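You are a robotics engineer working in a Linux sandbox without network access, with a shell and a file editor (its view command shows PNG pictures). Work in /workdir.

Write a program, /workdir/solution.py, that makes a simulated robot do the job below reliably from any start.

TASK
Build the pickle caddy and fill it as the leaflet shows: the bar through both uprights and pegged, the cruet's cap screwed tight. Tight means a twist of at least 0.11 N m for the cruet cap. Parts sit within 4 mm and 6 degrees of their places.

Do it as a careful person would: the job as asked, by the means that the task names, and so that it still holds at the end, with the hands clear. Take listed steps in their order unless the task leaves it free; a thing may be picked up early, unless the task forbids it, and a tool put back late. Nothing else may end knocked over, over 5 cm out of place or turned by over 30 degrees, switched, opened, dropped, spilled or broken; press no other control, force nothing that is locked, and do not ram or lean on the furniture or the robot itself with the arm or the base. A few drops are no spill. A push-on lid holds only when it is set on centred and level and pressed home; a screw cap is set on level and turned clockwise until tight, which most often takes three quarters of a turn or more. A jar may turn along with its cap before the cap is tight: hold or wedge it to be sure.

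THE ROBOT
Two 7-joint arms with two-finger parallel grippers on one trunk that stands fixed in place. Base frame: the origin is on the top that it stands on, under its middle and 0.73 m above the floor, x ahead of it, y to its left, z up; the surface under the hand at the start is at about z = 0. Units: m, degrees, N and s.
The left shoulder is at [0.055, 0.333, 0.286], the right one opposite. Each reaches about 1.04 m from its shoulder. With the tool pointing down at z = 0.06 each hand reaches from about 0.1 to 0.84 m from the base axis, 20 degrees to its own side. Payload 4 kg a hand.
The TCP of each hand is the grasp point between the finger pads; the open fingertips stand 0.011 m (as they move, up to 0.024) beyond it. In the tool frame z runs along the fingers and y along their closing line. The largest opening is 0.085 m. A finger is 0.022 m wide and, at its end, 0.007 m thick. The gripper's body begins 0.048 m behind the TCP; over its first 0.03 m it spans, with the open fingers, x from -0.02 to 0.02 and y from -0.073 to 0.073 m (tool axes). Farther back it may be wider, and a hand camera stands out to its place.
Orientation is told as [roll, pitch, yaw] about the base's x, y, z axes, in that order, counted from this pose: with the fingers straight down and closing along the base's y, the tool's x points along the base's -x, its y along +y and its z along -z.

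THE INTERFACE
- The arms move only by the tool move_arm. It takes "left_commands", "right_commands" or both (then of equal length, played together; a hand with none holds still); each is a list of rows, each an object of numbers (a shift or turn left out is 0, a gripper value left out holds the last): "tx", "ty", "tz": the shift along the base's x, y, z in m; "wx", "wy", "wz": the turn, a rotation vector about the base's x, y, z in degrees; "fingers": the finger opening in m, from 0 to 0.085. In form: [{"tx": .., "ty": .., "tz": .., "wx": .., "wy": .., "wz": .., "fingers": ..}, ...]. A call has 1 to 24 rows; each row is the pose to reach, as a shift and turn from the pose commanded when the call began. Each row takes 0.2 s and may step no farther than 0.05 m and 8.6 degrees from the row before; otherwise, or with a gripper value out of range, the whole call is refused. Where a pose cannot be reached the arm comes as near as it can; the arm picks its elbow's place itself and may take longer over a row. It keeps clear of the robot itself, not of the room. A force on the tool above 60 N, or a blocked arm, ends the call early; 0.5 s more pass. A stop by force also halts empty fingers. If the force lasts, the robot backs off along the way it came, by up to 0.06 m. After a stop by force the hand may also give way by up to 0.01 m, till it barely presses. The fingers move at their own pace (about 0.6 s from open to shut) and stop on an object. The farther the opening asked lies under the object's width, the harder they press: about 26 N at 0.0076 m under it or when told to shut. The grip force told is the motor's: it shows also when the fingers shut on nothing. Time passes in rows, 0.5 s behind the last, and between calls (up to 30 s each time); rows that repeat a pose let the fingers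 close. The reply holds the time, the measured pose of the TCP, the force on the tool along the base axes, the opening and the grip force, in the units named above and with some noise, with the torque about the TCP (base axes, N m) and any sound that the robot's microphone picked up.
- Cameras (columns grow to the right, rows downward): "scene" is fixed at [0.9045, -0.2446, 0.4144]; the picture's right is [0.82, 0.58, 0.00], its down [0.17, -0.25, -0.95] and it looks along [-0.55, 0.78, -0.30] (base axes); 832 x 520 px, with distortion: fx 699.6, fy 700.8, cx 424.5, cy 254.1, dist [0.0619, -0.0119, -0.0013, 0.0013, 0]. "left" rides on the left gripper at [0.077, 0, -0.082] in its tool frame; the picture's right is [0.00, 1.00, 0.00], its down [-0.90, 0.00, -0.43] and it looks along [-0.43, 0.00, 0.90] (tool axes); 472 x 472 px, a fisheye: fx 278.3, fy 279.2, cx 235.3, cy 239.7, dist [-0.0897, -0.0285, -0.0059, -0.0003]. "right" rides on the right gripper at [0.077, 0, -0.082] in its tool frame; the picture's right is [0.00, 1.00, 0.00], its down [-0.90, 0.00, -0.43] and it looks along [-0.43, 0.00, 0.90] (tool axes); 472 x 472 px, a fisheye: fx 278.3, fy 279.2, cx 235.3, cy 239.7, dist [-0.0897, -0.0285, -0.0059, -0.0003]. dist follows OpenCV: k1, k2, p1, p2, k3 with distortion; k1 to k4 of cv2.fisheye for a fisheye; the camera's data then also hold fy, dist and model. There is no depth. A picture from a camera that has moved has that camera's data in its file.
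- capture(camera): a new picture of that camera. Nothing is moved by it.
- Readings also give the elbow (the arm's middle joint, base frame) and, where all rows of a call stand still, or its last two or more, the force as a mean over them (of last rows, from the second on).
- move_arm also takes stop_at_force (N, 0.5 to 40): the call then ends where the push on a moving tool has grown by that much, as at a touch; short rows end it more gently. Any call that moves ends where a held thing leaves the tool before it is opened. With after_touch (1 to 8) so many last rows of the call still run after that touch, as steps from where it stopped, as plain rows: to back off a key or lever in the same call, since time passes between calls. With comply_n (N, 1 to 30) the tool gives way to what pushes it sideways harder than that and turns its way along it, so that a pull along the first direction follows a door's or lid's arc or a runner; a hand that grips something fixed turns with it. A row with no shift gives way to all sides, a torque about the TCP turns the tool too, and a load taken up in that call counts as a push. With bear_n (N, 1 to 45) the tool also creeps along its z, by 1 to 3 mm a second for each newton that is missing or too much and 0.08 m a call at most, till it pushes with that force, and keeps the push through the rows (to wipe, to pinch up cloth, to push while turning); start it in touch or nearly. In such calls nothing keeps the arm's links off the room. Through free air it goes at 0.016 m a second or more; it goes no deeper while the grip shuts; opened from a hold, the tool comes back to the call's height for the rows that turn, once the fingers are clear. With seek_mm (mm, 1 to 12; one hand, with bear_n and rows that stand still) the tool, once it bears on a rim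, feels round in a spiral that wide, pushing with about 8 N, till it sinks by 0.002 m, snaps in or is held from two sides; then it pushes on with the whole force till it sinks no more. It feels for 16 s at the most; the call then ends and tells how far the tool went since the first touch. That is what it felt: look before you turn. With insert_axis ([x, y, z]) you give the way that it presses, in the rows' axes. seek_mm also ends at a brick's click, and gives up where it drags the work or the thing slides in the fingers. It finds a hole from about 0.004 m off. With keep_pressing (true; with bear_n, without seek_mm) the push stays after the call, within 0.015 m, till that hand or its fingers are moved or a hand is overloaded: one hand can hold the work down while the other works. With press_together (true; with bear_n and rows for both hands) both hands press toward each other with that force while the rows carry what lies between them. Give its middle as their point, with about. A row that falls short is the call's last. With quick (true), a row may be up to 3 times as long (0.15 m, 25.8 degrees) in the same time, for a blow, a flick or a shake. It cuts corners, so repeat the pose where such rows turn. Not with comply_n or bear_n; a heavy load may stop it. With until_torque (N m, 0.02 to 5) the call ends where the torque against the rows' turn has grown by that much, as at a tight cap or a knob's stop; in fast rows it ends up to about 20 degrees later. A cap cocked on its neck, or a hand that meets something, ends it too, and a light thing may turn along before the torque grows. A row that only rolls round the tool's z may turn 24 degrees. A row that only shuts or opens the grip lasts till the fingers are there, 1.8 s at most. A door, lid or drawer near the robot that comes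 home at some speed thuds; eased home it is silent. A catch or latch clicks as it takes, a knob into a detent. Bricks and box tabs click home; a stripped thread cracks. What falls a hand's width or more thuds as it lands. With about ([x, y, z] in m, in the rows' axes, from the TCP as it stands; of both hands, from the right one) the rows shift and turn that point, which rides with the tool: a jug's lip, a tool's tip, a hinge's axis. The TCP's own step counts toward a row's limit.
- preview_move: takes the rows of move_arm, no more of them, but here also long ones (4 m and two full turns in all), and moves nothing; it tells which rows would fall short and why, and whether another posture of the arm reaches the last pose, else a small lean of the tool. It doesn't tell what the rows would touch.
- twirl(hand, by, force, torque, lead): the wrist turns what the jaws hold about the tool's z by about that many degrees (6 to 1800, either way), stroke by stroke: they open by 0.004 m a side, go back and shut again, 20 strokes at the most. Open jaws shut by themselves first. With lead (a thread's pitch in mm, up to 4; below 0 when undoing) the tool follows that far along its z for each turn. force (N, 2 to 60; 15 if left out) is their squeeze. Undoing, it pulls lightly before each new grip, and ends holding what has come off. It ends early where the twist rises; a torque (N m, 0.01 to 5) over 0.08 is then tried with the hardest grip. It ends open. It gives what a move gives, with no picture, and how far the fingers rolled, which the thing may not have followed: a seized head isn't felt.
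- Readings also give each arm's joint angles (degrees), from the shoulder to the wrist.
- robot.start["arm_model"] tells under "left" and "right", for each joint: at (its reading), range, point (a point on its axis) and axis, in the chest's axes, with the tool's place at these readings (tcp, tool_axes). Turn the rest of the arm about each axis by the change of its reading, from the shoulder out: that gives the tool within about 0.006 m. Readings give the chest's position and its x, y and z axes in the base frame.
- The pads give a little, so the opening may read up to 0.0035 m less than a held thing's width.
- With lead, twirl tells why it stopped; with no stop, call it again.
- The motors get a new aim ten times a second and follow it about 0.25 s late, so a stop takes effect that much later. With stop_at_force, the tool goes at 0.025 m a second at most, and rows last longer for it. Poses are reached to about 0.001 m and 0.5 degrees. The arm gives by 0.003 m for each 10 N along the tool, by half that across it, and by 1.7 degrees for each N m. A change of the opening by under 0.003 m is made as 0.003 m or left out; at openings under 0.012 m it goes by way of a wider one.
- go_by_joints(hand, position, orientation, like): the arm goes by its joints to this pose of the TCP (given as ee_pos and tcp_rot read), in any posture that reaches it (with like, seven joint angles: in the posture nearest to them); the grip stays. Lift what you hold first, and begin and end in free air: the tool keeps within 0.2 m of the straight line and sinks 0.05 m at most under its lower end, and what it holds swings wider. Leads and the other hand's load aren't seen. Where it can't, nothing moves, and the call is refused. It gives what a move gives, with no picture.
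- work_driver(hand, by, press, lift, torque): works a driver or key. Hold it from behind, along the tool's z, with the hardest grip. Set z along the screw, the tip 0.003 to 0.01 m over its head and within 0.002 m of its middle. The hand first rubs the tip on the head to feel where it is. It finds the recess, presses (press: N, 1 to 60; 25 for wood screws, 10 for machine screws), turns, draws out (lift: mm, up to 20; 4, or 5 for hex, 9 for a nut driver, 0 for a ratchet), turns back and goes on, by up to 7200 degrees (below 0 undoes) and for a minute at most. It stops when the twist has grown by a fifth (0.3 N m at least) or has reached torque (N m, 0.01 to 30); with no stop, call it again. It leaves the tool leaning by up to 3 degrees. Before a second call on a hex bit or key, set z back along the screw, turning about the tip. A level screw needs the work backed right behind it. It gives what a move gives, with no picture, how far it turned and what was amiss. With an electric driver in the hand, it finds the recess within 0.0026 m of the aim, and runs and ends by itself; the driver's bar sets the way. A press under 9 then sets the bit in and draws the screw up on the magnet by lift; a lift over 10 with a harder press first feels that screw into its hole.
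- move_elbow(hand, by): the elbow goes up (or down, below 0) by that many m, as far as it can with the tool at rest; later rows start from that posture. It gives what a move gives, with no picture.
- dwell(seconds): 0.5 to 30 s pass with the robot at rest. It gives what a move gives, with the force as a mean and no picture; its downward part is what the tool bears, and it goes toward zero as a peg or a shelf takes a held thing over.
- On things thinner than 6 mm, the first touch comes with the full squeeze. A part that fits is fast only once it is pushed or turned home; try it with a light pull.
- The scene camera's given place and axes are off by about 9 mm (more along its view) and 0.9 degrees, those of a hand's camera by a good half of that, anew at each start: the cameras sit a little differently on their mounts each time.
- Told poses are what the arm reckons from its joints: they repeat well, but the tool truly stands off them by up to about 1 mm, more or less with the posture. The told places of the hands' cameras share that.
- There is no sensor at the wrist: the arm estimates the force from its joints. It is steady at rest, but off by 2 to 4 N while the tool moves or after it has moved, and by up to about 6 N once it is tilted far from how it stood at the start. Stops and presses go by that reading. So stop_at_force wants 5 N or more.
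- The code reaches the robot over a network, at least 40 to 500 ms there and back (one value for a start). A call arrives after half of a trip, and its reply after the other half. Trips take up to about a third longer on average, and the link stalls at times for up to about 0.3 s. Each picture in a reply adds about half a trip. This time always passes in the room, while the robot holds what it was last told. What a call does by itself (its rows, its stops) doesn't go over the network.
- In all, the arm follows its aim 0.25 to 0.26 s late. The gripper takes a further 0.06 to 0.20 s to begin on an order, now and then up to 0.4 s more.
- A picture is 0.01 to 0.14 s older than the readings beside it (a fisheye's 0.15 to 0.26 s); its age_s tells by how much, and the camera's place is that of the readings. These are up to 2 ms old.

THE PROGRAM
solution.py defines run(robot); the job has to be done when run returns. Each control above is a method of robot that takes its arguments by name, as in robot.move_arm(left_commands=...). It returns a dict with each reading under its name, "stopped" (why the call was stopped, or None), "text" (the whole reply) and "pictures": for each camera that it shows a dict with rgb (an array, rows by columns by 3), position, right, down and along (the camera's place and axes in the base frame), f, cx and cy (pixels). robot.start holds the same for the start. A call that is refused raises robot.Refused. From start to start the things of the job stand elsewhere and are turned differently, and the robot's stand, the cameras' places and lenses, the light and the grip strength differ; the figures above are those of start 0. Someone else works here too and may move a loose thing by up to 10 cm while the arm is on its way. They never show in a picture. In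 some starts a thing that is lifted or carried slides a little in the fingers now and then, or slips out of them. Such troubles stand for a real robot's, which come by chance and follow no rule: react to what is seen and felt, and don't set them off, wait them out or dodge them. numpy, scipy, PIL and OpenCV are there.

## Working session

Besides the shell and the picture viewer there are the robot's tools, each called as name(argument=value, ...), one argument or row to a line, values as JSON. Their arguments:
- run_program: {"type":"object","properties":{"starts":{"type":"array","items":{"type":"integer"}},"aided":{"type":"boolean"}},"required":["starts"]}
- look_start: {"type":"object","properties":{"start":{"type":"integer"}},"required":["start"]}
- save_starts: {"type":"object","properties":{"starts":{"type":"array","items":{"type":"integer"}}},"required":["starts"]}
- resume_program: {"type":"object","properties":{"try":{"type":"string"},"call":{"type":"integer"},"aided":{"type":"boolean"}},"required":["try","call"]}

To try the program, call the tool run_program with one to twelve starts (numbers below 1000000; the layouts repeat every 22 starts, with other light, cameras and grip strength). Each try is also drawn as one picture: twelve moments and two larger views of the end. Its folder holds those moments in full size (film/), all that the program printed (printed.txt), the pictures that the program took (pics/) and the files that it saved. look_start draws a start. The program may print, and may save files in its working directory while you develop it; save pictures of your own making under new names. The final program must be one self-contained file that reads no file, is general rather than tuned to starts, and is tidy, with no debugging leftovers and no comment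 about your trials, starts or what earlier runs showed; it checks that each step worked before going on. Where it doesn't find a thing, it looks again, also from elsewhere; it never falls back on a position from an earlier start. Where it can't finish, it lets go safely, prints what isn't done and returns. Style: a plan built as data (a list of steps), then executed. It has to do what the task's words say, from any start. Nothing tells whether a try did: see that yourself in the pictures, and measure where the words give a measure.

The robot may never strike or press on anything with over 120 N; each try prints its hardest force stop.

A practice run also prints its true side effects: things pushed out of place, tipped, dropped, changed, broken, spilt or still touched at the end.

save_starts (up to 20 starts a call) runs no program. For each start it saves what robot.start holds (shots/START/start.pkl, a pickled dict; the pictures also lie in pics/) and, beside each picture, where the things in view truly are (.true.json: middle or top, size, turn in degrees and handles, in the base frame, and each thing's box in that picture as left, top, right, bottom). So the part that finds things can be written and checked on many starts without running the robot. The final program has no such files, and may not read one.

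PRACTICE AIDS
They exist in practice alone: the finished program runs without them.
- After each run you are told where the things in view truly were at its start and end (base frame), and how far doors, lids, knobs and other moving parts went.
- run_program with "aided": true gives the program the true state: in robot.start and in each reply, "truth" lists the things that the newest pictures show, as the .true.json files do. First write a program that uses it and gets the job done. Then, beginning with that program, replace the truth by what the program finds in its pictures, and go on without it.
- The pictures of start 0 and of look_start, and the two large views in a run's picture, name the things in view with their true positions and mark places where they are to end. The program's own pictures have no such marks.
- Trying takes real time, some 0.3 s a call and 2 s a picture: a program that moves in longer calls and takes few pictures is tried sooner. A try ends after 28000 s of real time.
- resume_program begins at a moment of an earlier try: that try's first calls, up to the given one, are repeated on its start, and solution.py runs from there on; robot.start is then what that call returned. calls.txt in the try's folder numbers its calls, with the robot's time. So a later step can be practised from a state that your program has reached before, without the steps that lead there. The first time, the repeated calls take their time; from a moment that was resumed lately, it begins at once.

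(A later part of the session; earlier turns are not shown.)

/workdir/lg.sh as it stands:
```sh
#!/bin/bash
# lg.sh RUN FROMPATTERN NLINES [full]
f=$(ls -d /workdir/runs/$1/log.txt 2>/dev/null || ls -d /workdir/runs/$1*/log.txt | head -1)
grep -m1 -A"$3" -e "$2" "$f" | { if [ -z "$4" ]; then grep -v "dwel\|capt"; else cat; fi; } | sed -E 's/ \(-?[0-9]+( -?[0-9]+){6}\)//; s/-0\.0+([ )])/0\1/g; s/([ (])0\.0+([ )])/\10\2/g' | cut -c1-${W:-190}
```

run_program(
  starts=[33,23,25,27,28,29,30,31,32,34,35,36],
  aided=true,
)

```text
start 33: the program ran to its end; ended at 1012 s after 640 calls; force stops 0; side effects: none; picture: runs/027_start33/film.png
truly, at the start (base frame, m): caddy base middle [0.341, 0.6, 0.024], turned 91.0 degrees; white pickle crock middle [0.491, 0.632, 0.033], turned 32.0 degrees; blue pickle crock middle [0.298, 0.772, 0.038], turned -29.0 degrees; soy cruet middle [0.455, 0.216, 0.037], turned -67.0 degrees; chilli shaker middle [0.358, 0.904, 0.052], turned -159.0 degrees; caddy upright middle [0.395, 0.401, 0.085], turned 91.0 degrees; locking peg middle [0.427, 0.312, 0.038], turned 91.0 degrees; caddy upright middle [0.386, 0.801, 0.085], turned 91.0 degrees; locking peg middle [0.414, 0.892, 0.038], turned 91.0 degrees; carrying bar middle [0.211, 0.598, 0.02], turned 91.0 degrees; white crock lid middle [0.303, 0.233, 0.023], turned -4.0 degrees; blue crock lid middle [0.215, 0.787, 0.025], turned 173.0 degrees; cruet cap middle [0.164, 0.355, 0.021], turned 170.0 degrees; pickle caddy leaflet middle [0.045, 0.6, 0.133], turned 90.0 degrees; folded yellow t-shirt middle [0.335, -0.445, 0.031], turned 91.0 degrees; black board middle [0.321, 0.6, 0.015], turned 91.0 degrees
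truly, at the end (base frame, m): caddy base middle [0.341, 0.601, 0.024], turned 91.0 degrees; white pickle crock middle [0.377, 0.567, 0.044], turned 14.0 degrees; blue pickle crock middle [0.376, 0.639, 0.044], turned -16.0 degrees; soy cruet middle [0.306, 0.565, 0.055], turned -71.0 degrees; chilli shaker middle [0.305, 0.637, 0.058], turned -178.0 degrees; caddy upright middle [0.343, 0.512, 0.091], turned 91.0 degrees; locking peg middle [0.34, 0.699, 0.154], turned 92.0 degrees; caddy upright middle [0.339, 0.69, 0.091], turned 91.0 degrees; locking peg middle [0.343, 0.502, 0.154], turned 91.0 degrees; carrying bar middle [0.341, 0.601, 0.142], turned 91.0 degrees; white crock lid middle [0.376, 0.567, 0.077], turned 47.0 degrees; blue crock lid middle [0.375, 0.639, 0.077], turned 115.0 degrees; cruet cap middle [0.306, 0.565, 0.1], turned 87.0 degrees; black board middle [0.321, 0.6, 0.015], turned 91.0 degrees; teal t-shirt middle [0.278, -0.14, 0.022], its own corners (two of the hem, then the upper outer ends) [[0.329, -0.117, 0.003], [0.274, -0.146, 0.002], [0.246, -0.078, 0.001], [0.322, -0.255, 0.002]], the middle of its top edge [0.233, -0.175, 0.002], 22% lying open; pickle caddy leaflet middle [0.045, 0.6, 0.133], turned 90.0 degrees
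white crock: the white crock slipped out of the fingers
blue lid: the blue lid slipped out of the fingers
blue lid: the blue lid is not to be seen
cap: the hand did not get to its goal
cap: the hand did not get to its goal
peg 2: the peg 2 slipped out of the fingers
the caddy is built and filled

start 23: the program ran to its end; ended at 1605 s after 939 calls; force stops 0; side effects: none; picture: runs/027_start23/film.png
truly, at the start (base frame, m): caddy base middle [0.361, 0.687, 0.024], turned 80.0 degrees; white pickle crock middle [0.312, 0.487, 0.038], turned 96.0 degrees; blue pickle crock middle [0.309, 0.855, 0.038], turned 66.0 degrees; soy cruet middle [0.316, 0.275, 0.023], turned 179.0 degrees; chilli shaker middle [0.224, 1.123, 0.017], turned -2.0 degrees; caddy upright middle [0.406, 0.501, 0.085], turned 90.0 degrees; locking peg middle [0.436, 0.411, 0.038], turned 90.0 degrees; caddy upright middle [0.405, 0.901, 0.085], turned 90.0 degrees; locking peg middle [0.434, 0.991, 0.038], turned 90.0 degrees; carrying bar middle [0.225, 0.7, 0.02], turned 90.0 degrees; white crock lid middle [0.43, 0.332, 0.022], turned 49.0 degrees; blue crock lid middle [0.232, 0.976, 0.025], turned 117.0 degrees; cruet cap middle [0.207, 0.512, 0.026], turned 81.0 degrees; pickle caddy leaflet middle [0.059, 0.643, 0.133], turned 92.0 degrees; teal t-shirt middle [0.278, -0.04, 0.022], its own corners (two of the hem, then the upper outer ends) [[0.329, -0.017, 0.003], [0.274, -0.046, 0.002], [0.246, 0.022, 0.001], [0.322, -0.155, 0.002]], the middle of its top edge [0.233, -0.075, 0.002], 22% lying open; lunch jar leaflet middle [-0.177, 0.48, 0.133], turned 90.0 degrees
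truly, at the end (base frame, m): caddy base middle [0.363, 0.689, 0.024], turned 80.0 degrees; white pickle crock middle [0.385, 0.64, 0.072], turned 77.0 degrees; blue pickle crock middle [0.309, 0.858, 0.038], turned 69.0 degrees; soy cruet middle [0.321, 0.66, 0.055], turned 151.0 degrees; chilli shaker middle [0.334, 0.732, 0.058], turned 86.0 degrees; caddy upright middle [0.378, 0.776, 0.091], turned 80.0 degrees; locking peg middle [0.437, 0.411, 0.038], turned 90.0 degrees; caddy upright middle [0.401, 0.677, 0.041], turned -160.0 degrees; locking peg middle [0.434, 0.991, 0.038], turned 90.0 degrees; carrying bar middle [0.225, 0.7, 0.02], turned 90.0 degrees; white crock lid middle [0.439, 0.314, 0.016], turned 52.0 degrees; blue crock lid middle [0.232, 0.976, 0.025], turned 117.0 degrees; cruet cap middle [0.321, 0.66, 0.1], turned 79.0 degrees; black board middle [0.335, 0.7, 0.015], turned 90.0 degrees; folded yellow t-shirt middle [0.335, -0.345, 0.031], turned 91.0 degrees; pickle caddy leaflet middle [0.058, 0.641, 0.133], turned 92.0 degrees
upright 1: the upright 1 slipped out of the fingers
upright 1: the upright 1 is not to be seen
upright 1: the upright 1 is not to be seen
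upright 1: the upright 1 is not to be seen
GAVE UP upright 1
white crock: the white crock did not go into its seat
white crock: the white crock did not go into its seat
white crock: the white crock slipped out of the fingers
white crock: the white crock cannot be reached
GAVE UP white crock
blue crock: the blue crock did not go into its seat
blue crock: the blue crock did not go into its seat
blue crock: the blue crock did not go into its seat
blue crock: the blue crock did not go into its seat
GAVE UP blue crock
GAVE UP white lid
GAVE UP blue lid
cruet: the cruet slipped out of the fingers
shaker: the shaker slipped out of the fingers
GAVE UP bar
GAVE UP peg 1
GAVE UP peg 2
the caddy is built and filled

start 25: the program ran to its end; ended at 1023 s after 530 calls; force stops 0; side effects: none; picture: runs/027_start25/film.png
truly, at the start (base frame, m): caddy base middle [0.358, 0.597, 0.024], turned 3.0 degrees; white pickle crock middle [0.483, 0.415, 0.035], turned -168.0 degrees; blue pickle crock middle [0.275, 0.785, 0.038], turned 90.0 degrees; soy cruet middle [0.368, 0.216, 0.037], turned 124.0 degrees; chilli shaker middle [0.299, 0.719, 0.052], turned 33.0 degrees; caddy upright middle [0.39, 0.4, 0.085], turned 90.0 degrees; locking peg middle [0.42, 0.31, 0.038], turned 90.0 degrees; caddy upright middle [0.39, 0.8, 0.085], turned 90.0 degrees; locking peg middle [0.42, 0.89, 0.038], turned 90.0 degrees; carrying bar middle [0.21, 0.6, 0.02], turned 90.0 degrees; white crock lid middle [0.233, 0.274, 0.025], turned 94.0 degrees; blue crock lid middle [0.195, 0.84, 0.025], turned 79.0 degrees; cruet cap middle [0.152, 0.353, 0.014], turned 93.0 degrees; pickle caddy leaflet middle [0.045, 0.675, 0.133], turned 90.0 degrees; teal t-shirt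 middle [0.278, -0.14, 0.022], its own corners (two of the hem, then the upper outer ends) [[0.329, -0.117, 0.003], [0.274, -0.146, 0.002], [0.246, -0.078, 0.001], [0.322, -0.255, 0.002]], the middle of its top edge [0.233, -0.175, 0.002], 22% lying open; black board middle [0.32, 0.6, 0.015], turned 90.0 degrees
truly, at the end (base frame, m): caddy base middle [0.359, 0.597, 0.024], turned 3.0 degrees; white pickle crock middle [0.325, 0.561, 0.044], turned 140.0 degrees; blue pickle crock middle [0.397, 0.565, 0.044], turned 36.0 degrees; soy cruet middle [0.322, 0.632, 0.055], turned -171.0 degrees; chilli shaker middle [0.393, 0.636, 0.058], turned -1.0 degrees; caddy upright middle [0.447, 0.603, 0.091], turned 3.0 degrees; locking peg middle [0.456, 0.603, 0.154], turned -177.0 degrees; caddy upright middle [0.269, 0.592, 0.091], turned 3.0 degrees; locking peg middle [0.258, 0.592, 0.154], turned -176.0 degrees; carrying bar middle [0.357, 0.597, 0.142], turned -177.0 degrees; white crock lid middle [0.325, 0.561, 0.077], turned 133.0 degrees; blue crock lid middle [0.397, 0.565, 0.077], turned 40.0 degrees; cruet cap middle [0.152, 0.353, 0.014], turned 93.0 degrees; black board middle [0.32, 0.6, 0.015], turned 90.0 degrees; pickle caddy leaflet middle [0.045, 0.675, 0.133], turned 90.0 degrees; teal t-shirt middle [0.278, -0.14, 0.022], its own corners (two of the hem, then the upper outer ends) [[0.329, -0.117, 0.003], [0.274, -0.146, 0.002], [0.246, -0.078, 0.001], [0.322, -0.255, 0.002]], the middle of its top edge [0.233, -0.175, 0.002], 22% lying open
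white crock: the white crock slipped out of the fingers
white lid: the white lid slipped out of the fingers
cap: the cap cannot be reached
cap: the cap cannot be reached
cap: the cap cannot be reached
cap: the cap cannot be reached
GAVE UP cap
shaker: the shaker slipped out of the fingers
the caddy is built and filled

start 27: the simulator could not run this start; take another

start 28: the program ran to its end; ended at 1209 s after 581 calls; force stops 0; side effects: none; picture: runs/027_start28/film.png
truly, at the start (base frame, m): caddy base middle [0.406, 0.684, 0.024], turned 1.0 degrees; white pickle crock middle [0.355, 0.441, 0.038], turned 5.0 degrees; blue pickle crock middle [0.33, 0.852, 0.038], turned -83.0 degrees; soy cruet middle [0.402, 0.306, 0.049], turned -98.0 degrees; chilli shaker middle [0.4, 1.076, 0.017], turned 3.0 degrees; caddy upright middle [0.445, 0.449, 0.085], turned 91.0 degrees; locking peg middle [0.477, 0.359, 0.038], turned 91.0 degrees; caddy upright middle [0.439, 0.848, 0.085], turned 91.0 degrees; locking peg middle [0.467, 0.939, 0.038], turned 91.0 degrees; carrying bar middle [0.272, 0.565, 0.02], turned -88.0 degrees; white crock lid middle [0.306, 0.267, 0.019], turned 141.0 degrees; blue crock lid middle [0.192, 0.964, 0.019], turned 62.0 degrees; cruet cap middle [0.212, 0.388, 0.02], turned 99.0 degrees; pickle caddy leaflet middle [0.102, 0.649, 0.133], turned 91.0 degrees; teal t-shirt middle [0.328, -0.09, 0.022], its own corners (two of the hem, then the upper outer ends) [[0.379, -0.067, 0.003], [0.324, -0.096, 0.002], [0.296, -0.028, 0.001], [0.372, -0.205, 0.002]], the middle of its top edge [0.283, -0.125, 0.002], 22% lying open; black board middle [0.372, 0.647, 0.015], turned 91.0 degrees
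truly, at the end (base frame, m): caddy base middle [0.406, 0.685, 0.024], turned 1.0 degrees; white pickle crock middle [0.372, 0.649, 0.044], turned -9.0 degrees; blue pickle crock middle [0.444, 0.651, 0.044], turned -123.0 degrees; soy cruet middle [0.369, 0.72, 0.055], turned -41.0 degrees; chilli shaker middle [0.442, 0.722, 0.058], turned 91.0 degrees; caddy upright middle [0.494, 0.686, 0.091], turned 1.0 degrees; locking peg middle [0.477, 0.359, 0.038], turned 91.0 degrees; caddy upright middle [0.318, 0.683, 0.091], turned 1.0 degrees; locking peg middle [0.485, 0.687, 0.166], turned -179.0 degrees; carrying bar middle [0.407, 0.685, 0.142], turned 1.0 degrees; white crock lid middle [0.372, 0.649, 0.077], turned -139.0 degrees; blue crock lid middle [0.443, 0.651, 0.077], turned 38.0 degrees; cruet cap middle [0.369, 0.72, 0.1], turned -112.0 degrees; teal t-shirt middle [0.328, -0.09, 0.022], its own corners (two of the hem, then the upper outer ends) [[0.379, -0.067, 0.003], [0.324, -0.096, 0.002], [0.296, -0.028, 0.001], [0.372, -0.205, 0.002]], the middle of its top edge [0.283, -0.125, 0.002], 22% lying open; folded yellow t-shirt middle [0.385, -0.395, 0.031], turned 91.0 degrees; folded yellow t-shirt middle [0.375, -0.399, 0.01], turned 89.0 degrees
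white lid: the white lid slipped out of the fingers
shaker: the shaker slipped out of the fingers
peg 1: the peg 1 slipped out of the fingers
peg 1: the peg 1 cannot be reached
peg 1: the peg 1 cannot be reached
peg 1: the peg 1 cannot be reached
GAVE UP peg 1
peg 2: the peg 2 cannot be reached
peg 2: the peg 2 cannot be reached
peg 2: the peg 2 cannot be reached
peg 2: the peg 2 cannot be reached
GAVE UP peg 2
the caddy is built and filled

start 29: the program ran to its end; ended at 1432 s after 717 calls; force stops 0; side effects: caddy cap on the floor; picture: runs/027_start29/film.png
truly, at the start (base frame, m): caddy base middle [0.363, 0.609, 0.024], turned -95.0 degrees; white pickle crock middle [0.253, 0.405, 0.038], turned -65.0 degrees; blue pickle crock middle [0.492, 0.935, 0.033], turned -23.0 degrees; soy cruet middle [0.294, 0.21, 0.037], turned -93.0 degrees; chilli shaker middle [0.302, 0.898, 0.052], turned 142.0 degrees; caddy upright middle [0.39, 0.4, 0.085], turned 90.0 degrees; locking peg middle [0.42, 0.31, 0.038], turned 90.0 degrees; caddy upright middle [0.39, 0.8, 0.085], turned 90.0 degrees; locking peg middle [0.42, 0.89, 0.038], turned 90.0 degrees; carrying bar middle [0.218, 0.691, 0.02], turned -89.0 degrees; white crock lid middle [0.305, 0.284, 0.025], turned -93.0 degrees; blue crock lid middle [0.198, 0.863, 0.025], turned -175.0 degrees; cruet cap middle [0.151, 0.297, 0.014], turned -119.0 degrees; pickle caddy leaflet middle [0.046, 0.649, 0.133], turned 89.0 degrees; teal t-shirt middle [0.278, -0.14, 0.022], its own corners (two of the hem, then the upper outer ends) [[0.329, -0.117, 0.003], [0.274, -0.146, 0.002], [0.246, -0.078, 0.001], [0.322, -0.255, 0.002]], the middle of its top edge [0.233, -0.175, 0.002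], 22% lying open; black board middle [0.32, 0.6, 0.015], turned 90.0 degrees
truly, at the end (base frame, m): caddy base middle [0.362, 0.609, 0.024], turned -95.0 degrees; white pickle crock middle [0.33, 0.649, 0.044], turned -140.0 degrees; blue pickle crock middle [0.324, 0.577, 0.044], turned -50.0 degrees; soy cruet middle [0.402, 0.642, 0.055], turned -74.0 degrees; chilli shaker middle [0.396, 0.57, 0.058], turned 112.0 degrees; caddy upright middle [0.354, 0.521, 0.091], turned 85.0 degrees; locking peg middle [0.372, 0.709, 0.154], turned 84.0 degrees; caddy upright middle [0.37, 0.698, 0.091], turned 85.0 degrees; locking peg middle [0.388, 0.421, 0.023], turned 90.0 degrees; carrying bar middle [0.363, 0.611, 0.142], turned -95.0 degrees; white crock lid middle [0.331, 0.65, 0.077], turned -34.0 degrees; blue crock lid middle [0.324, 0.577, 0.077], turned 161.0 degrees; black board middle [0.32, 0.6, 0.015], turned 90.0 degrees; teal t-shirt middle [0.278, -0.14, 0.022], its own corners (two of the hem, then the upper outer ends) [[0.329, -0.117, 0.003], [0.274, -0.146, 0.002], [0.246, -0.078, 0.001], [0.322, -0.255, 0.002]], the middle of its top edge [0.233, -0.175, 0.002], 22% lying open; pickle caddy leaflet middle [0.046, 0.649, 0.133], turned 89.0 degrees; folded yellow t-shirt middle [0.335, -0.445, 0.031], turned 91.0 degrees
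upright 2: the upright 2 slipped out of the fingers
white lid: the hand was held up on its way to the white lid
white lid: the white lid slipped out of the fingers
blue lid: the blue lid is no longer where it was
cap: the cap slipped out of the fingers
cap: the cap is not to be seen
cap: the cap is not to be seen
cap: the cap cannot be reached
GAVE UP cap
bar: the bar slipped out of the fingers
peg 1: the peg 1 slipped out of the fingers
peg 1: the peg 1 cannot be reached
peg 1: the peg 1 cannot be reached
peg 1: the peg 1 cannot be reached
GAVE UP peg 1
the caddy is built and filled

start 30: the program ran to its end; ended at 804 s after 514 calls; force stops 0; side effects: none; picture: runs/027_start30/film.png
truly, at the start (base frame, m): caddy base middle [0.445, 0.618, 0.024], turned -10.0 degrees; white pickle crock middle [0.323, 0.482, 0.038], turned 90.0 degrees; blue pickle crock middle [0.321, 0.826, 0.038], turned -56.0 degrees; soy cruet middle [0.354, 0.395, 0.049], turned 3.0 degrees; chilli shaker middle [0.478, 0.753, 0.052], turned -178.0 degrees; caddy upright middle [0.438, 0.467, 0.085], turned 90.0 degrees; locking peg middle [0.468, 0.377, 0.038], turned 90.0 degrees; caddy upright middle [0.436, 0.867, 0.085], turned 90.0 degrees; locking peg middle [0.466, 0.957, 0.038], turned 90.0 degrees; carrying bar middle [0.257, 0.667, 0.02], turned 90.0 degrees; white crock lid middle [0.439, 0.291, 0.02], turned 26.0 degrees; blue crock lid middle [0.262, 0.967, 0.025], turned -76.0 degrees; cruet cap middle [0.236, 0.445, 0.026], turned 40.0 degrees; black board middle [0.367, 0.667, 0.015], turned 90.0 degrees; pickle caddy leaflet middle [0.094, 0.634, 0.133], turned 92.0 degrees; teal t-shirt middle [0.328, -0.09, 0.022], its own corners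 (two of the hem, then the upper outer ends) [[0.379, -0.067, 0.003], [0.324, -0.096, 0.002], [0.296, -0.028, 0.001], [0.372, -0.205, 0.002]], the middle of its top edge [0.283, -0.125, 0.002], 22% lying open
truly, at the end (base frame, m): caddy base middle [0.445, 0.619, 0.024], turned -10.0 degrees; white pickle crock middle [0.404, 0.59, 0.044], turned 104.0 degrees; blue pickle crock middle [0.476, 0.579, 0.044], turned -128.0 degrees; soy cruet middle [0.417, 0.661, 0.055], turned 33.0 degrees; chilli shaker middle [0.488, 0.648, 0.058], turned 147.0 degrees; caddy upright middle [0.532, 0.604, 0.091], turned 170.0 degrees; locking peg middle [0.468, 0.377, 0.038], turned 90.0 degrees; caddy upright middle [0.28, 0.662, 0.036], turned -180.0 degrees; locking peg middle [0.466, 0.957, 0.038], turned 90.0 degrees; carrying bar middle [0.256, 0.667, 0.02], turned 90.0 degrees; white crock lid middle [0.403, 0.59, 0.077], turned 95.0 degrees; blue crock lid middle [0.475, 0.579, 0.077], turned -107.0 degrees; cruet cap middle [0.417, 0.661, 0.1], turned 33.0 degrees; black board middle [0.367, 0.667, 0.015], turned 90.0 degrees; teal t-shirt middle [0.328, -0.09, 0.022], its own corners (two of the hem, then the upper outer ends) [[0.379, -0.067, 0.003], [0.324, -0.096, 0.002], [0.296, -0.028, 0.001], [0.372, -0.205, 0.002]], the middle of its top edge [0.283, -0.125, 0.002], 22% lying open; folded yellow t-shirt middle [0.385, -0.395, 0.031], turned 91.0 degrees
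upright 1: the upright 1 slipped out of the fingers
upright 1: the hand was held up on its way to the upright 1
upright 1: the hand was held up on its way to the upright 1
upright 1: the hand was held up on its way to the upright 1
GAVE UP upright 1
upright 2: the upright 2 slipped out of the fingers
upright 2: the hand was held up on its way to the upright 2
white crock: the white crock slipped out of the fingers
blue crock: the blue crock slipped out of the fingers
cruet: the cruet slipped out of the fingers
GAVE UP bar
GAVE UP peg 1
GAVE UP peg 2
the caddy is built and filled

start 31: the program ran to its end; ended at 1640 s after 935 calls; force stops 0; side effects: none; picture: runs/027_start31/film.png
truly, at the start (base frame, m): caddy base middle [0.415, 0.665, 0.024], turned 18.0 degrees; white pickle crock middle [0.36, 0.491, 0.038], turned -62.0 degrees; blue pickle crock middle [0.325, 0.907, 0.038], turned -14.0 degrees; soy cruet middle [0.497, 0.265, 0.037], turned -95.0 degrees; chilli shaker middle [0.386, 0.975, 0.052], turned 1.0 degrees; caddy upright middle [0.44, 0.45, 0.085], turned 90.0 degrees; locking peg middle [0.47, 0.36, 0.038], turned 90.0 degrees; caddy upright middle [0.44, 0.85, 0.085], turned 90.0 degrees; locking peg middle [0.47, 0.94, 0.038], turned 90.0 degrees; carrying bar middle [0.26, 0.62, 0.02], turned -89.0 degrees; white crock lid middle [0.372, 0.352, 0.025], turned 135.0 degrees; blue crock lid middle [0.194, 0.911, 0.016], turned 26.0 degrees; cruet cap middle [0.206, 0.366, 0.02], turned -123.0 degrees; teal t-shirt middle [0.328, -0.09, 0.022], its own corners (two of the hem, then the upper outer ends) [[0.379, -0.067, 0.003], [0.324, -0.096, 0.002], [0.296, -0.028, 0.001], [0.372, -0.205, 0.002]], the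 middle of its top edge [0.283, -0.125, 0.002], 22% lying open; black board middle [0.37, 0.65, 0.015], turned 90.0 degrees; pickle caddy leaflet middle [0.088, 0.643, 0.133], turned 89.0 degrees
truly, at the end (base frame, m): caddy base middle [0.415, 0.667, 0.024], turned 18.0 degrees; white pickle crock middle [0.336, 0.451, 0.038], turned -36.0 degrees; blue pickle crock middle [0.319, 0.892, 0.038], turned 31.0 degrees; soy cruet middle [0.37, 0.691, 0.055], turned -40.0 degrees; chilli shaker middle [0.438, 0.713, 0.058], turned -26.0 degrees; caddy upright middle [0.474, 0.55, 0.03], turned 108.0 degrees; locking peg middle [0.47, 0.36, 0.038], turned 90.0 degrees; caddy upright middle [0.331, 0.64, 0.091], turned 19.0 degrees; locking peg middle [0.47, 0.94, 0.038], turned 90.0 degrees; carrying bar middle [0.26, 0.62, 0.02], turned -89.0 degrees; white crock lid middle [0.372, 0.352, 0.025], turned 135.0 degrees; blue crock lid middle [0.194, 0.911, 0.016], turned 26.0 degrees; cruet cap middle [0.477, 0.519, 0.044], turned 47.0 degrees; black board middle [0.37, 0.65, 0.015], turned 90.0 degrees; teal t-shirt middle [0.328, -0.09, 0.022], its own corners (two of the hem, then the upper outer ends) [[0.379, -0.067, 0.003], [0.324, -0.096, 0.002], [0.296, -0.028, 0.001], [0.372, -0.205, 0.002]], the middle of its top edge [0.283, -0.125, 0.002], 22% lying open; folded yellow t-shirt middle [0.385, -0.395, 0.031], turned 91.0 degrees
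upright 2: the upright 2 slipped out of the fingers
upright 2: the upright 2 is not to be seen
upright 2: the upright 2 is not to be seen
upright 2: the upright 2 is not to be seen
GAVE UP upright 2
white crock: the fingers did not close on the white crock as they should
white crock: the white crock is no longer where it was
white crock: the white crock slipped out of the fingers
white crock: the white crock could not be set right
GAVE UP white crock
blue crock: the blue crock slipped out of the fingers
blue crock: the blue crock could not be set right
blue crock: the blue crock could not be set right
blue crock: the blue crock could not be set right
GAVE UP blue crock
GAVE UP white lid
GAVE UP blue lid
cap: the hand was held up on its way to the cap
cap: the hand was held up on its way to the cap
cap: the hand was held up on its way to the cap
cap: the hand was held up on its way to the cap
GAVE UP cap
shaker: the shaker slipped out of the fingers
GAVE UP bar
GAVE UP peg 1
GAVE UP peg 2
the caddy is built and filled

start 32: the program ran to its end; ended at 1947 s after 1231 calls; force stops 0; side effects: caddy onions lid broken; picture: runs/027_start32/film.png
truly, at the start (base frame, m): caddy base middle [0.391, 0.643, 0.024], turned 91.0 degrees; white pickle crock middle [0.538, 0.444, 0.035], turned 120.0 degrees; blue pickle crock middle [0.535, 0.678, 0.034], turned 76.0 degrees; soy cruet middle [0.453, 0.298, 0.049], turned 4.0 degrees; chilli shaker middle [0.396, 1.072, 0.017], turned -1.0 degrees; caddy upright middle [0.446, 0.445, 0.085], turned 91.0 degrees; locking peg middle [0.478, 0.355, 0.038], turned 91.0 degrees; caddy upright middle [0.436, 0.845, 0.085], turned 91.0 degrees; locking peg middle [0.464, 0.935, 0.038], turned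 91.0 degrees; carrying bar middle [0.261, 0.64, 0.02], turned 91.0 degrees; white crock lid middle [0.293, 0.356, 0.025], turned 91.0 degrees; blue crock lid middle [0.178, 0.914, 0.013], turned -39.0 degrees; cruet cap middle [0.253, 0.46, 0.026], turned 91.0 degrees; pickle caddy leaflet middle [0.095, 0.65, 0.133], turned 90.0 degrees; teal t-shirt middle [0.328, -0.09, 0.022], its own corners (two of the hem, then the upper outer ends) [[0.379, -0.067, 0.003], [0.324, -0.096, 0.002], [0.296, -0.028, 0.001], [0.372, -0.205, 0.002]], the middle of its top edge [0.283, -0.125, 0.002], 22% lying open; black board middle [0.371, 0.643, 0.015], turned 91.0 degrees
truly, at the end (base frame, m): caddy base middle [0.391, 0.644, 0.024], turned 91.0 degrees; white pickle crock middle [0.428, 0.61, 0.044], turned 1.0 degrees; blue pickle crock middle [0.426, 0.682, 0.044], turned 131.0 degrees; soy cruet middle [0.356, 0.608, 0.055], turned 122.0 degrees; chilli shaker middle [0.355, 0.68, 0.058], turned -33.0 degrees; caddy upright middle [0.394, 0.555, 0.091], turned 91.0 degrees; locking peg middle [0.386, 0.678, 0.04], turned -179.0 degrees; caddy upright middle [0.389, 0.733, 0.091], turned 91.0 degrees; locking peg middle [0.394, 0.544, 0.154], turned 92.0 degrees; carrying bar middle [0.391, 0.643, 0.142], turned 92.0 degrees; white crock lid middle [9.049, -3.05, -60.743], turned 63.0 degrees; blue crock lid middle [0.426, 0.681, 0.077], turned -111.0 degrees; cruet cap middle [0.344, 0.443, 0.026], turned 108.0 degrees; black board middle [0.371, 0.643, 0.015], turned 91.0 degrees; teal t-shirt middle [0.328, -0.09, 0.022], its own corners (two of the hem, then the upper outer ends) [[0.379, -0.067, 0.003], [0.324, -0.096, 0.002], [0.296, -0.028, 0.001], [0.372,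 -0.205, 0.002]], the middle of its top edge [0.283, -0.125, 0.002], 22% lying open; folded yellow t-shirt middle [0.385, -0.395, 0.031], turned 91.0 degrees
white crock: the white crock slipped out of the fingers
white lid: the white lid did not go into its seat
white lid: the white lid did not go into its seat
white lid: the white lid did not go into its seat
white lid: the white lid slipped out of the fingers
GAVE UP white lid
cap: the cap slipped out of the fingers
cap: the cap could not be set right
cap: the cap could not be set right
cap: the cap could not be set right
GAVE UP cap
shaker: the shaker slipped out of the fingers
bar: the bar slipped out of the fingers
bar: the bar cannot be reached between the uprights
peg 2: the peg 2 slipped out of the fingers
peg 2: the peg 2 is not to be seen
peg 2: the peg 2 is not to be seen
peg 2: the peg 2 is not to be seen
GAVE UP peg 2
the caddy is built and filled

start 34: the program ran to its end; ended at 2046 s after 909 calls; force stops 0; side effects: none; picture: runs/027_start34/film.png
truly, at the start (base frame, m): caddy base middle [0.452, 0.703, 0.024], turned -104.0 degrees; white pickle crock middle [0.348, 0.51, 0.038], turned 108.0 degrees; blue pickle crock middle [0.302, 0.821, 0.038], turned -84.0 degrees; soy cruet middle [0.483, 0.213, 0.023], turned 1.0 degrees; chilli shaker middle [0.215, 0.999, 0.052], turned 119.0 degrees; caddy upright middle [0.43, 0.451, 0.085], turned 90.0 degrees; locking peg middle [0.46, 0.361, 0.038], turned 90.0 degrees; caddy upright middle [0.428, 0.851, 0.085], turned 90.0 degrees; locking peg middle [0.458, 0.941, 0.038], turned 90.0 degrees; carrying bar middle [0.249, 0.65, 0.02], turned 90.0 degrees; white crock lid middle [0.324, 0.356, 0.025], turned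 0.0 degrees; blue crock lid middle [0.201, 0.926, 0.023], turned 174.0 degrees; cruet cap middle [0.153, 0.344, 0.012], turned -27.0 degrees; pickle caddy leaflet middle [0.095, 0.65, 0.133], turned 90.0 degrees; teal t-shirt middle [0.328, -0.09, 0.022], its own corners (two of the hem, then the upper outer ends) [[0.379, -0.067, 0.003], [0.324, -0.096, 0.002], [0.296, -0.028, 0.001], [0.372, -0.205, 0.002]], the middle of its top edge [0.283, -0.125, 0.002], 22% lying open; black board middle [0.359, 0.651, 0.015], turned 90.0 degrees
truly, at the end (base frame, m): caddy base middle [0.461, 0.57, 0.024], turned -87.0 degrees; white pickle crock middle [0.427, 0.531, 0.044], turned 167.0 degrees; blue pickle crock middle [0.385, 0.72, 0.038], turned -114.0 degrees; soy cruet middle [0.496, 0.608, 0.055], turned 111.0 degrees; chilli shaker middle [0.499, 0.536, 0.058], turned 55.0 degrees; caddy upright middle [0.464, 0.482, 0.091], turned 93.0 degrees; locking peg middle [0.456, 0.669, 0.154], turned 92.0 degrees; caddy upright middle [0.457, 0.658, 0.091], turned 93.0 degrees; locking peg middle [0.465, 0.472, 0.154], turned 92.0 degrees; carrying bar middle [0.461, 0.57, 0.142], turned 93.0 degrees; white crock lid middle [0.324, 0.356, 0.025], turned 0.0 degrees; blue crock lid middle [0.2, 0.926, 0.022], turned 174.0 degrees; cruet cap middle [0.496, 0.608, 0.1], turned -143.0 degrees; pickle caddy leaflet middle [0.093, 0.649, 0.133], turned 90.0 degrees; teal t-shirt middle [0.328, -0.09, 0.022], its own corners (two of the hem, then the upper outer ends) [[0.379, -0.067, 0.003], [0.324, -0.096, 0.002], [0.296, -0.028, 0.001], [0.372, -0.205, 0.002]], the middle of its top edge [0.283, -0.125, 0.002], 22% lying open; folded yellow t-shirt middle [0.385, -0.395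, 0.031], turned 91.0 degrees
white crock: the white crock slipped out of the fingers
white crock: the white crock is not to be seen
white crock: the white crock cannot be reached
white crock: the white crock is not to be seen
GAVE UP white crock
blue crock: the hand did not get to its goal
blue crock: the hand did not get to its goal
blue crock: the blue crock slipped out of the fingers
blue crock: the hand did not get to its goal
GAVE UP blue crock
GAVE UP white lid
GAVE UP blue lid
cap: the cap slipped out of the fingers
cap: the cap could not be set right
peg 1: the peg 1 slipped out of the fingers
peg 2: the peg 2 slipped out of the fingers
peg 2: the peg 2 is not to be seen
peg 2: the peg 2 is not to be seen
peg 2: the peg 2 is not to be seen
GAVE UP peg 2
the caddy is built and filled

start 35: the program ran to its end; ended at 1137 s after 607 calls; force stops 0; side effects: none; picture: runs/027_start35/film.png
truly, at the start (base frame, m): caddy base middle [0.405, 0.593, 0.024], turned -75.0 degrees; white pickle crock middle [0.469, 0.256, 0.038], turned 148.0 degrees; blue pickle crock middle [0.335, 0.935, 0.038], turned 64.0 degrees; soy cruet middle [0.248, 0.32, 0.049], turned -123.0 degrees; chilli shaker middle [0.456, 0.762, 0.052], turned -112.0 degrees; caddy upright middle [0.39, 0.4, 0.085], turned 90.0 degrees; locking peg middle [0.42, 0.31, 0.038], turned 90.0 degrees; caddy upright middle [0.39, 0.8, 0.085], turned 90.0 degrees; locking peg middle [0.42, 0.89, 0.038], turned 90.0 degrees; carrying bar middle [0.21, 0.6, 0.02], turned 90.0 degrees; white crock lid middle [0.301, 0.223, 0.02], turned -168.0 degrees; blue crock lid middle [0.136, 0.86, 0.013], turned 10.0 degrees; cruet cap middle [0.172, 0.646, 0.026], turned -93.0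 degrees; folded yellow t-shirt middle [0.335, -0.445, 0.031], turned 91.0 degrees; pickle caddy leaflet middle [0.041, 0.601, 0.133], turned 91.0 degrees; folded yellow t-shirt middle [0.325, -0.449, 0.01], turned 89.0 degrees
truly, at the end (base frame, m): caddy base middle [0.406, 0.593, 0.024], turned -75.0 degrees; white pickle crock middle [0.363, 0.62, 0.044], turned -68.0 degrees; blue pickle crock middle [0.382, 0.55, 0.044], turned -64.0 degrees; soy cruet middle [0.431, 0.638, 0.055], turned -119.0 degrees; chilli shaker middle [0.45, 0.569, 0.058], turned -143.0 degrees; caddy upright middle [0.428, 0.508, 0.091], turned 105.0 degrees; locking peg middle [0.431, 0.498, 0.154], turned 105.0 degrees; caddy upright middle [0.383, 0.68, 0.091], turned -75.0 degrees; locking peg middle [0.38, 0.688, 0.154], turned 105.0 degrees; carrying bar middle [0.405, 0.593, 0.142], turned 105.0 degrees; white crock lid middle [0.363, 0.62, 0.077], turned -69.0 degrees; blue crock lid middle [0.382, 0.549, 0.077], turned -51.0 degrees; cruet cap middle [0.431, 0.638, 0.1], turned -118.0 degrees; black board middle [0.32, 0.6, 0.015], turned 90.0 degrees; teal t-shirt middle [0.278, -0.14, 0.022], its own corners (two of the hem, then the upper outer ends) [[0.329, -0.117, 0.003], [0.274, -0.146, 0.002], [0.246, -0.078, 0.001], [0.322, -0.255, 0.002]], the middle of its top edge [0.233, -0.175, 0.002], 22% lying open; folded yellow t-shirt middle [0.335, -0.445, 0.031], turned 91.0 degrees
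truly, parts that move: brown pizza box right side turns from 90 (shut) to 0 (open) degrees: 0 at the start, 0 to 0 on the way, 0 at the end
upright 1: the upright 1 slipped out of the fingers
upright 1: the upright 1 is not to be seen
white crock: the white crock slipped out of the fingers
white lid: the white lid is no longer where it was
white lid: the white lid slipped out of the fingers
the caddy is built and filled

start 36: the program ran to its end; ended at 1056 s after 658 calls; force stops 0; side effects: none; picture: runs/027_start36/film.png
truly, at the start (base frame, m): caddy base middle [0.416, 0.687, 0.024], turned 7.0 degrees; white pickle crock middle [0.363, 0.462, 0.038], turned 167.0 degrees; blue pickle crock middle [0.3, 1.023, 0.034], turned -39.0 degrees; soy cruet middle [0.319, 0.215, 0.023], turned -2.0 degrees; chilli shaker middle [0.321, 0.93, 0.052], turned 4.0 degrees; caddy upright middle [0.448, 0.447, 0.085], turned 90.0 degrees; locking peg middle [0.478, 0.357, 0.038], turned 90.0 degrees; caddy upright middle [0.447, 0.847, 0.085], turned 90.0 degrees; locking peg middle [0.477, 0.937, 0.038], turned 90.0 degrees; carrying bar middle [0.267, 0.647, 0.02], turned 90.0 degrees; white crock lid middle [0.267, 0.36, 0.025], turned -107.0 degrees; blue crock lid middle [0.193, 0.917, 0.013], turned -22.0 degrees; cruet cap middle [0.182, 0.408, 0.014], turned -82.0 degrees; pickle caddy leaflet middle [0.095, 0.65, 0.133], turned 90.0 degrees; teal t-shirt middle [0.328, -0.09, 0.022], its own corners (two of the hem, then the upper outer ends) [[0.379, -0.067, 0.003], [0.324, -0.096, 0.002], [0.296, -0.028, 0.001], [0.372, -0.205, 0.002]], the middle of its top edge [0.283, -0.125, 0.002], 22% lying open; black board middle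 [0.377, 0.647, 0.015], turned 90.0 degrees
truly, at the end (base frame, m): caddy base middle [0.416, 0.688, 0.024], turned 7.0 degrees; white pickle crock middle [0.386, 0.649, 0.044], turned 163.0 degrees; blue pickle crock middle [0.457, 0.659, 0.044], turned -58.0 degrees; soy cruet middle [0.377, 0.719, 0.055], turned 0.0 degrees; chilli shaker middle [0.448, 0.729, 0.058], turned -40.0 degrees; caddy upright middle [0.504, 0.699, 0.091], turned 7.0 degrees; locking peg middle [0.514, 0.701, 0.154], turned 6.0 degrees; caddy upright middle [0.328, 0.677, 0.091], turned 7.0 degrees; locking peg middle [0.319, 0.676, 0.154], turned 7.0 degrees; carrying bar middle [0.416, 0.688, 0.142], turned -173.0 degrees; white crock lid middle [0.385, 0.649, 0.077], turned -108.0 degrees; blue crock lid middle [0.457, 0.66, 0.077], turned -45.0 degrees; cruet cap middle [0.377, 0.719, 0.1], turned 27.0 degrees; pickle caddy leaflet middle [0.095, 0.65, 0.133], turned 90.0 degrees; black board middle [0.377, 0.647, 0.015], turned 90.0 degrees; teal t-shirt middle [0.328, -0.09, 0.022], its own corners (two of the hem, then the upper outer ends) [[0.379, -0.067, 0.003], [0.324, -0.096, 0.002], [0.296, -0.028, 0.001], [0.372, -0.205, 0.002]], the middle of its top edge [0.283, -0.125, 0.002], 22% lying open
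upright 2: the upright 2 slipped out of the fingers
white lid: the white lid slipped out of the fingers
cap: the cap slipped out of the fingers
bar: the bar slipped out of the fingers
peg 1: the peg 1 slipped out of the fingers
the caddy is built and filled
```

```bash
cd /workdir; W=230 ./lg.sh 027_start25 "STEP cap" 30 | head -24; echo; W=260 ./lg.sh 027_start33 "STEP cap" 80 | head -52
```

```text
==== STEP cap call 297 t523
FIND_STRAYS set()
  #298 move 15  t528 (189.8 372.2 143.6) (-2.9 -18.0 -149.5) F(1.3 0.7 -0.8) T(0.13 -0.04 -0.08) op55.1 
  #301 move 14  t533 (189.2 372.3 144.1) (18.0 1.1 109.9) F(0.3 0.9 0.6) T(0.06 -0.32 0.08) op55.1 
LOCATE 0.75 cap (152.1 352.2 14.0) T0.0 err(0.1 -0.8 0) trueT0 sc(62 55 39 26 37 31) cpu1
SET_RIGHT cap
GET_HELP False cap (152.1 352.2 14.0) T0.0 err(0.1 -0.8 0) trueT0 sc() cpu66
GET_HELP False cap (152.1 352.2 14.0) T0.0 err(0.1 -0.8 0) trueT0 sc() cpu94
!!!! TROUBLE the cap cannot be reached
RECOVER 
  #304 move 3  t566 (197.4 375.7 172.4) (18.1 1.1 109.9) F(0.5 1.1 -1.4) T(0 -0.14 -0.10) op55.1 
FIND_STRAYS set()
  #305 move 2  t568 (191.2 368.3 144.2) (18.1 0.4 110.4) F(0.8 1.9 -0.9) T(-0.26 -0.16 0.01) op55.1 
  #308 move 14  t573 (191.3 368.8 143.8) (-2.4 -17.8 -149.8) F(-0.9 1.5 -0.1) T(-0.02 -0.31 0.23) op55.1 
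LOCATE 0.78 cap (152.3 352.3 14.0) T0.0 err(0.3 -0.7 0) trueT0 sc(73 65 41 29 37 35) cpu0
SET_RIGHT cap
GET_HELP False cap (152.3 352.3 14.0) T0.0 err(0.3 -0.7 0) trueT0 sc() cpu92
GET_HELP False cap (152.3 352.3 14.0) T0.0 err(0.3 -0.7 0) trueT0 sc() cpu82
!!!! TROUBLE the cap cannot be reached
RECOVER 
  #311 move 3  t606 (199.5 372.6 172.2) (-2.3 -17.8 -150.0) F(0.4 0.4 -0.1) T(0.03 -0.32 -0.06) op55.1 
FIND_STRAYS set()
  #312 move 2  t607 (191.6 367.8 144.3) (-2.5 -17.6 -149.3) F(0.9 1.1 0.2) T(0 -0.18 0.04) op55.1 

==== STEP cap call 358 t570
FIND_STRAYS set()
  #359 move 15  t574 (202.3 371.4 150.2) (17.0 -5.2 128.8) F(2.1 0 -0.5) T(-0.07 -0.02 -0.01) op55.2 
  #362 move 14  t578 (203.3 371.2 149.3) (-8.5 -16.1 -128.5) F(0.7 0.9 0.1) T(0.03 0.07 -0.15) op55.2 
LOCATE 0.75 cap (163.8 354.7 19.8) T40.7 err(-0.2 -0.3 -1.2) trueT36 sc(75 72 74 29 26 51) cpu1
SET_RIGHT cap
  #365 move 20  t592 (299.5 849.9 280.3) (0.1 0.2 -10.1) F(0.7 0.4 0.5) T(0.10 -0.02 0.08) op55.2 
  #366 move R 24  t594 (420.8 -162.4 275.4) (-2.6 -3.7 -38.0) F(-0.2 -0.3 -0.8) T(-0.15 0.12 0.08) op49.9 ['right hand out of reach, approached as far as the arm can: row 6 (row 6: joint 6, 7 at its end (1 is at the shoulder); short by 0.009 m and 4.0 degrees)
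  #367 move R 21  t595 (419.9 -163.0 275.1) (-2.6 -3.6 -37.9) F(-0.4 -0.6 -1.1) T(-0.09 0.10 -0.01) op50.5 ['right hand out of reach, approached as far as the arm can: row 1 (row 1: joint 6, 7 at its end (1 is at the shoulder); short by 0.027 m and 8.0 degrees
  #368 move R 21  t596 (419.2 -163.3 274.2) (-2.6 -3.6 -38.5) F(-0.2 -0.6 -0.9) T(-0.04 0.22 -0.02) op49.9 ['right hand out of reach, approached as far as the arm can: row 1 (row 1: joint 6, 7 at its end (1 is at the shoulder); short by 0.016 m and 8.0 degrees
!!!! TROUBLE the hand did not get to its goal
  #369 move R 3  t597 (418.4 -164.1 283.5) (-2.6 -3.6 -38.5) F(0.5 -1.0 -1.8) T(0 0.27 -0.33) op50.5 ['right hand out of reach, approached as far as the arm can: row 2 (row 2: joint 6, 7 at its end (1 is at the shoulder); short by 0.011 m and 0 degrees)']
  #370 move R 1  t597 (418.4 -164.1 283.5) (-2.6 -3.6 -38.5) F(0.5 -1.2 -1.8) T(0.02 0.26 -0.33) op50.5 
  #371 move R 5  t599 (400.3 -220.1 330.1) (0.5 -0.2 0.4) F(1.0 -1.3 -0.6) T(0.12 0.40 -0.19) op50.5 
RECOVER 
  #372 move 3  t600 (299.5 849.7 310.6) (0.2 0.2 -10.1) F(0.1 -0.4 -1.3) T(-0.03 0 0.10) op55.2 
FIND_STRAYS set()
  #373 move 16  t605 (203.0 370.5 149.8) (-16.6 -6.9 -89.0) F(1.0 0.3 0.5) T(-0.02 0.06 0.07) op55.2 
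  #376 move 8  t608 (202.7 338.6 149.4) (-14.7 -10.9 -148.8) F(0.7 0.7 0.8) T(-0.02 -0.10 -0.09) op55.2 
LOCATE 0.77 cap (163.7 354.5 19.3) T42.2 err(-0.3 -0.5 -1.7) trueT36 sc(77 35 77 32 31 30) cpu0
SET_RIGHT cap
  #379 move 20  t623 (299.1 850.2 279.4) (0.1 0 -9.8) F(0.8 -0.6 -0.9) T(0.09 -0.15 0.03) op55.2 
  #380 move R 24  t625 (420.1 -161.5 275.9) (-3.0 -3.4 -37.9) F(0.5 -1.9 -0.3) T(0.17 0.18 -0.12) op49.9 ['right hand out of reach, approached as far as the arm can: row 6 (row 6: joint 6, 7 at its end (1 is at the shoulder); short by 0.008 m and 4.0 degrees)'
  #381 move R 21  t626 (420.2 -161.9 274.9) (-2.9 -3.3 -37.8) F(0.1 -2.0 0) T(0.17 0.13 -0.10) op49.9 ['right hand out of reach, approached as far as the arm can: row 1 (row 1: joint 6, 7 at its end (1 is at the shoulder); short by 0.027 m and 7.0 degrees)']
  #382 move R 21  t627 (418.8 -162.0 273.7) (-2.9 -3.7 -38.2) F(0.4 -1.6 0) T(0.15 0.13 -0.03) op49.9 ['right hand out of reach, approached as far as the arm can: row 1 (row 1: joint 6, 7 at its end (1 is at the shoulder); short by 0.016 m and 7.0 degrees)']
!!!! TROUBLE the hand did not get to its goal
  #383 move R 3  t628 (418.1 -162.7 283.5) (-2.9 -3.7 -38.2) F(-0.2 -1.1 -1.4) T(-0.03 -0.01 -0.32) op50.5 ['right hand out of reach, approached as far as the arm can: row 2 (row 2: joint 6, 7 at its end (1 is at the shoulder); short by 0.011 m and 0 degrees)'
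  #384 move R 1  t628 (418.0 -162.7 283.3) (-2.9 -3.7 -38.2) F(-0.2 -1.0 -1.4) T(-0.02 0 -0.31) op50.5 
  #385 move R 5  t630 (400.4 -220.7 330.3) (0.4 -0.1 0.5) F(0.4 -1.9 -0.9) T(0.23 0.26 -0.17) op50.5 
RECOVER 
  #386 move 2  t631 (299.8 849.6 309.4) (0.2 0.1 -9.8) F(0.3 0.3 -1.1) T(-0.21 0 -0.02) op55.2 
FIND_STRAYS set()
  #387 move 16  t635 (203.0 371.0 149.4) (-16.7 -7.0 -89.1) F(0.6 0.7 0.8) T(-0.21 0.04 0.11) op55.2 
  #390 move 8  t639 (203.0 338.0 149.8) (-14.9 -10.7 -148.8) F(0.7 -0.2 1.5) T(0.13 -0.02 -0.01) op55.2 
LOCATE 0.76 cap (163.6 354.3 19.3) T40.6 err(-0.4 -0.7 -1.7) trueT36 sc(76 75 76 35 20 30) cpu1
SET_RIGHT cap
TAKE cap cost28.1 grip[0, 0, 9] tilt37 roll-166>-112
  #393 move 23  t660 (199.0 385.4 74.0) (-18.0 32.7 11.8) F(-0.2 0.1 -0.7) T(-0.23 -0.32 0.19) op50.5 
  #396 move 1  t662 (193.3 381.1 67.4) (-18.5 31.9 14.1) F(0.8 1.8 1.0) T(-0.22 -0.28 0.16) op50.5 
  #397 move 8 stop_a=8 t664 (175.8 365.2 34.8) (-18.5 32.1 14.2) F(1.3 1.6 1.9) T(-0.06 -0.19 0.18) op50.5 
  #398 move 1  t666 (176.3 365.6 35.1) (-18.9 32.0 13.5) F(0.3 0.1 3.0) T(-0.15 -0.12 0.19) op31.6 
TAKE cap (163.8 354.5 19.5) T41.3 err(-0.2 -0.5 -1.5) trueT36 sc(71 75) cpu0
  #399 move 4  t667 (176.5 365.8 58.5) (-18.8 31.8 13.6) F(0.5 0.1 -1.2) T(-0.13 -0.20 -0.08) op31.6 
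  #400 move 24  t674 (341.2 263.7 68.3) (-9.5 47.6 -128.1) F(0.8 -0.2 0.1) T(0.12 0.32 0.40) op31.6 
SEE_LOAD True slide0.1 cap (349.4 279.5 56.4) T24.9 err(-0.6 -0.5 -1.6) trueT19 inhand(-10.2 0.3 25.4)(54.5 -0.3 -17.5) sc(78) cpu0
  #403 move 1  t676 (342.7 265.3 63.0) (-9.5 47.6 -128.1) F(0.8 -0.3 0.4) T(-0.11 0.36 0.41) op31.6 
  #404 move 13 stop_a=7 t680 (342.7 265.0 40.4) (-9.9 47.8 -128.9) F(0.8 -0.3 -1.0) T(0.02 0.33 0.15) op31.6 ["stopped in row 13 (left hand): the force on the tool changed by as much as was asked; the commanded pose now lies on the row's line, as far along as 
  #405 move 1  t681 (342.7 265.1 40.5) (-10.0 47.3 -128.9) F(0.9 -0.4 -0.8) T(-0.04 0.35 0.10) op40.9 
  #406 move 4  t682 (326.8 231.7 73.7) (-9.9 47.2 -128.9) F(0.8 1.4 -1.5) T(-0.14 0.42 0.06) op40.9 
  #407 move 8  t685 (350.8 280.5 125.8) (0.1 0.4 -109.9) F(0.8 0.4 -1.6) T(-0.13 0.12 -0.10) op40.9 
  #410 move 11  t689 (351.3 281.2 125.4) (-0.1 -0.3 170.1) F(-0.2 0.3 -0.8) T(-0.16 -0.20 -0.04) op40.9 
LOCATE 0.85 cap (347.5 277.7 26.0) T0.0 err(-0.5 -1.3 0) trueT0 sc(59 85 29 29 46 43) cpu1
```

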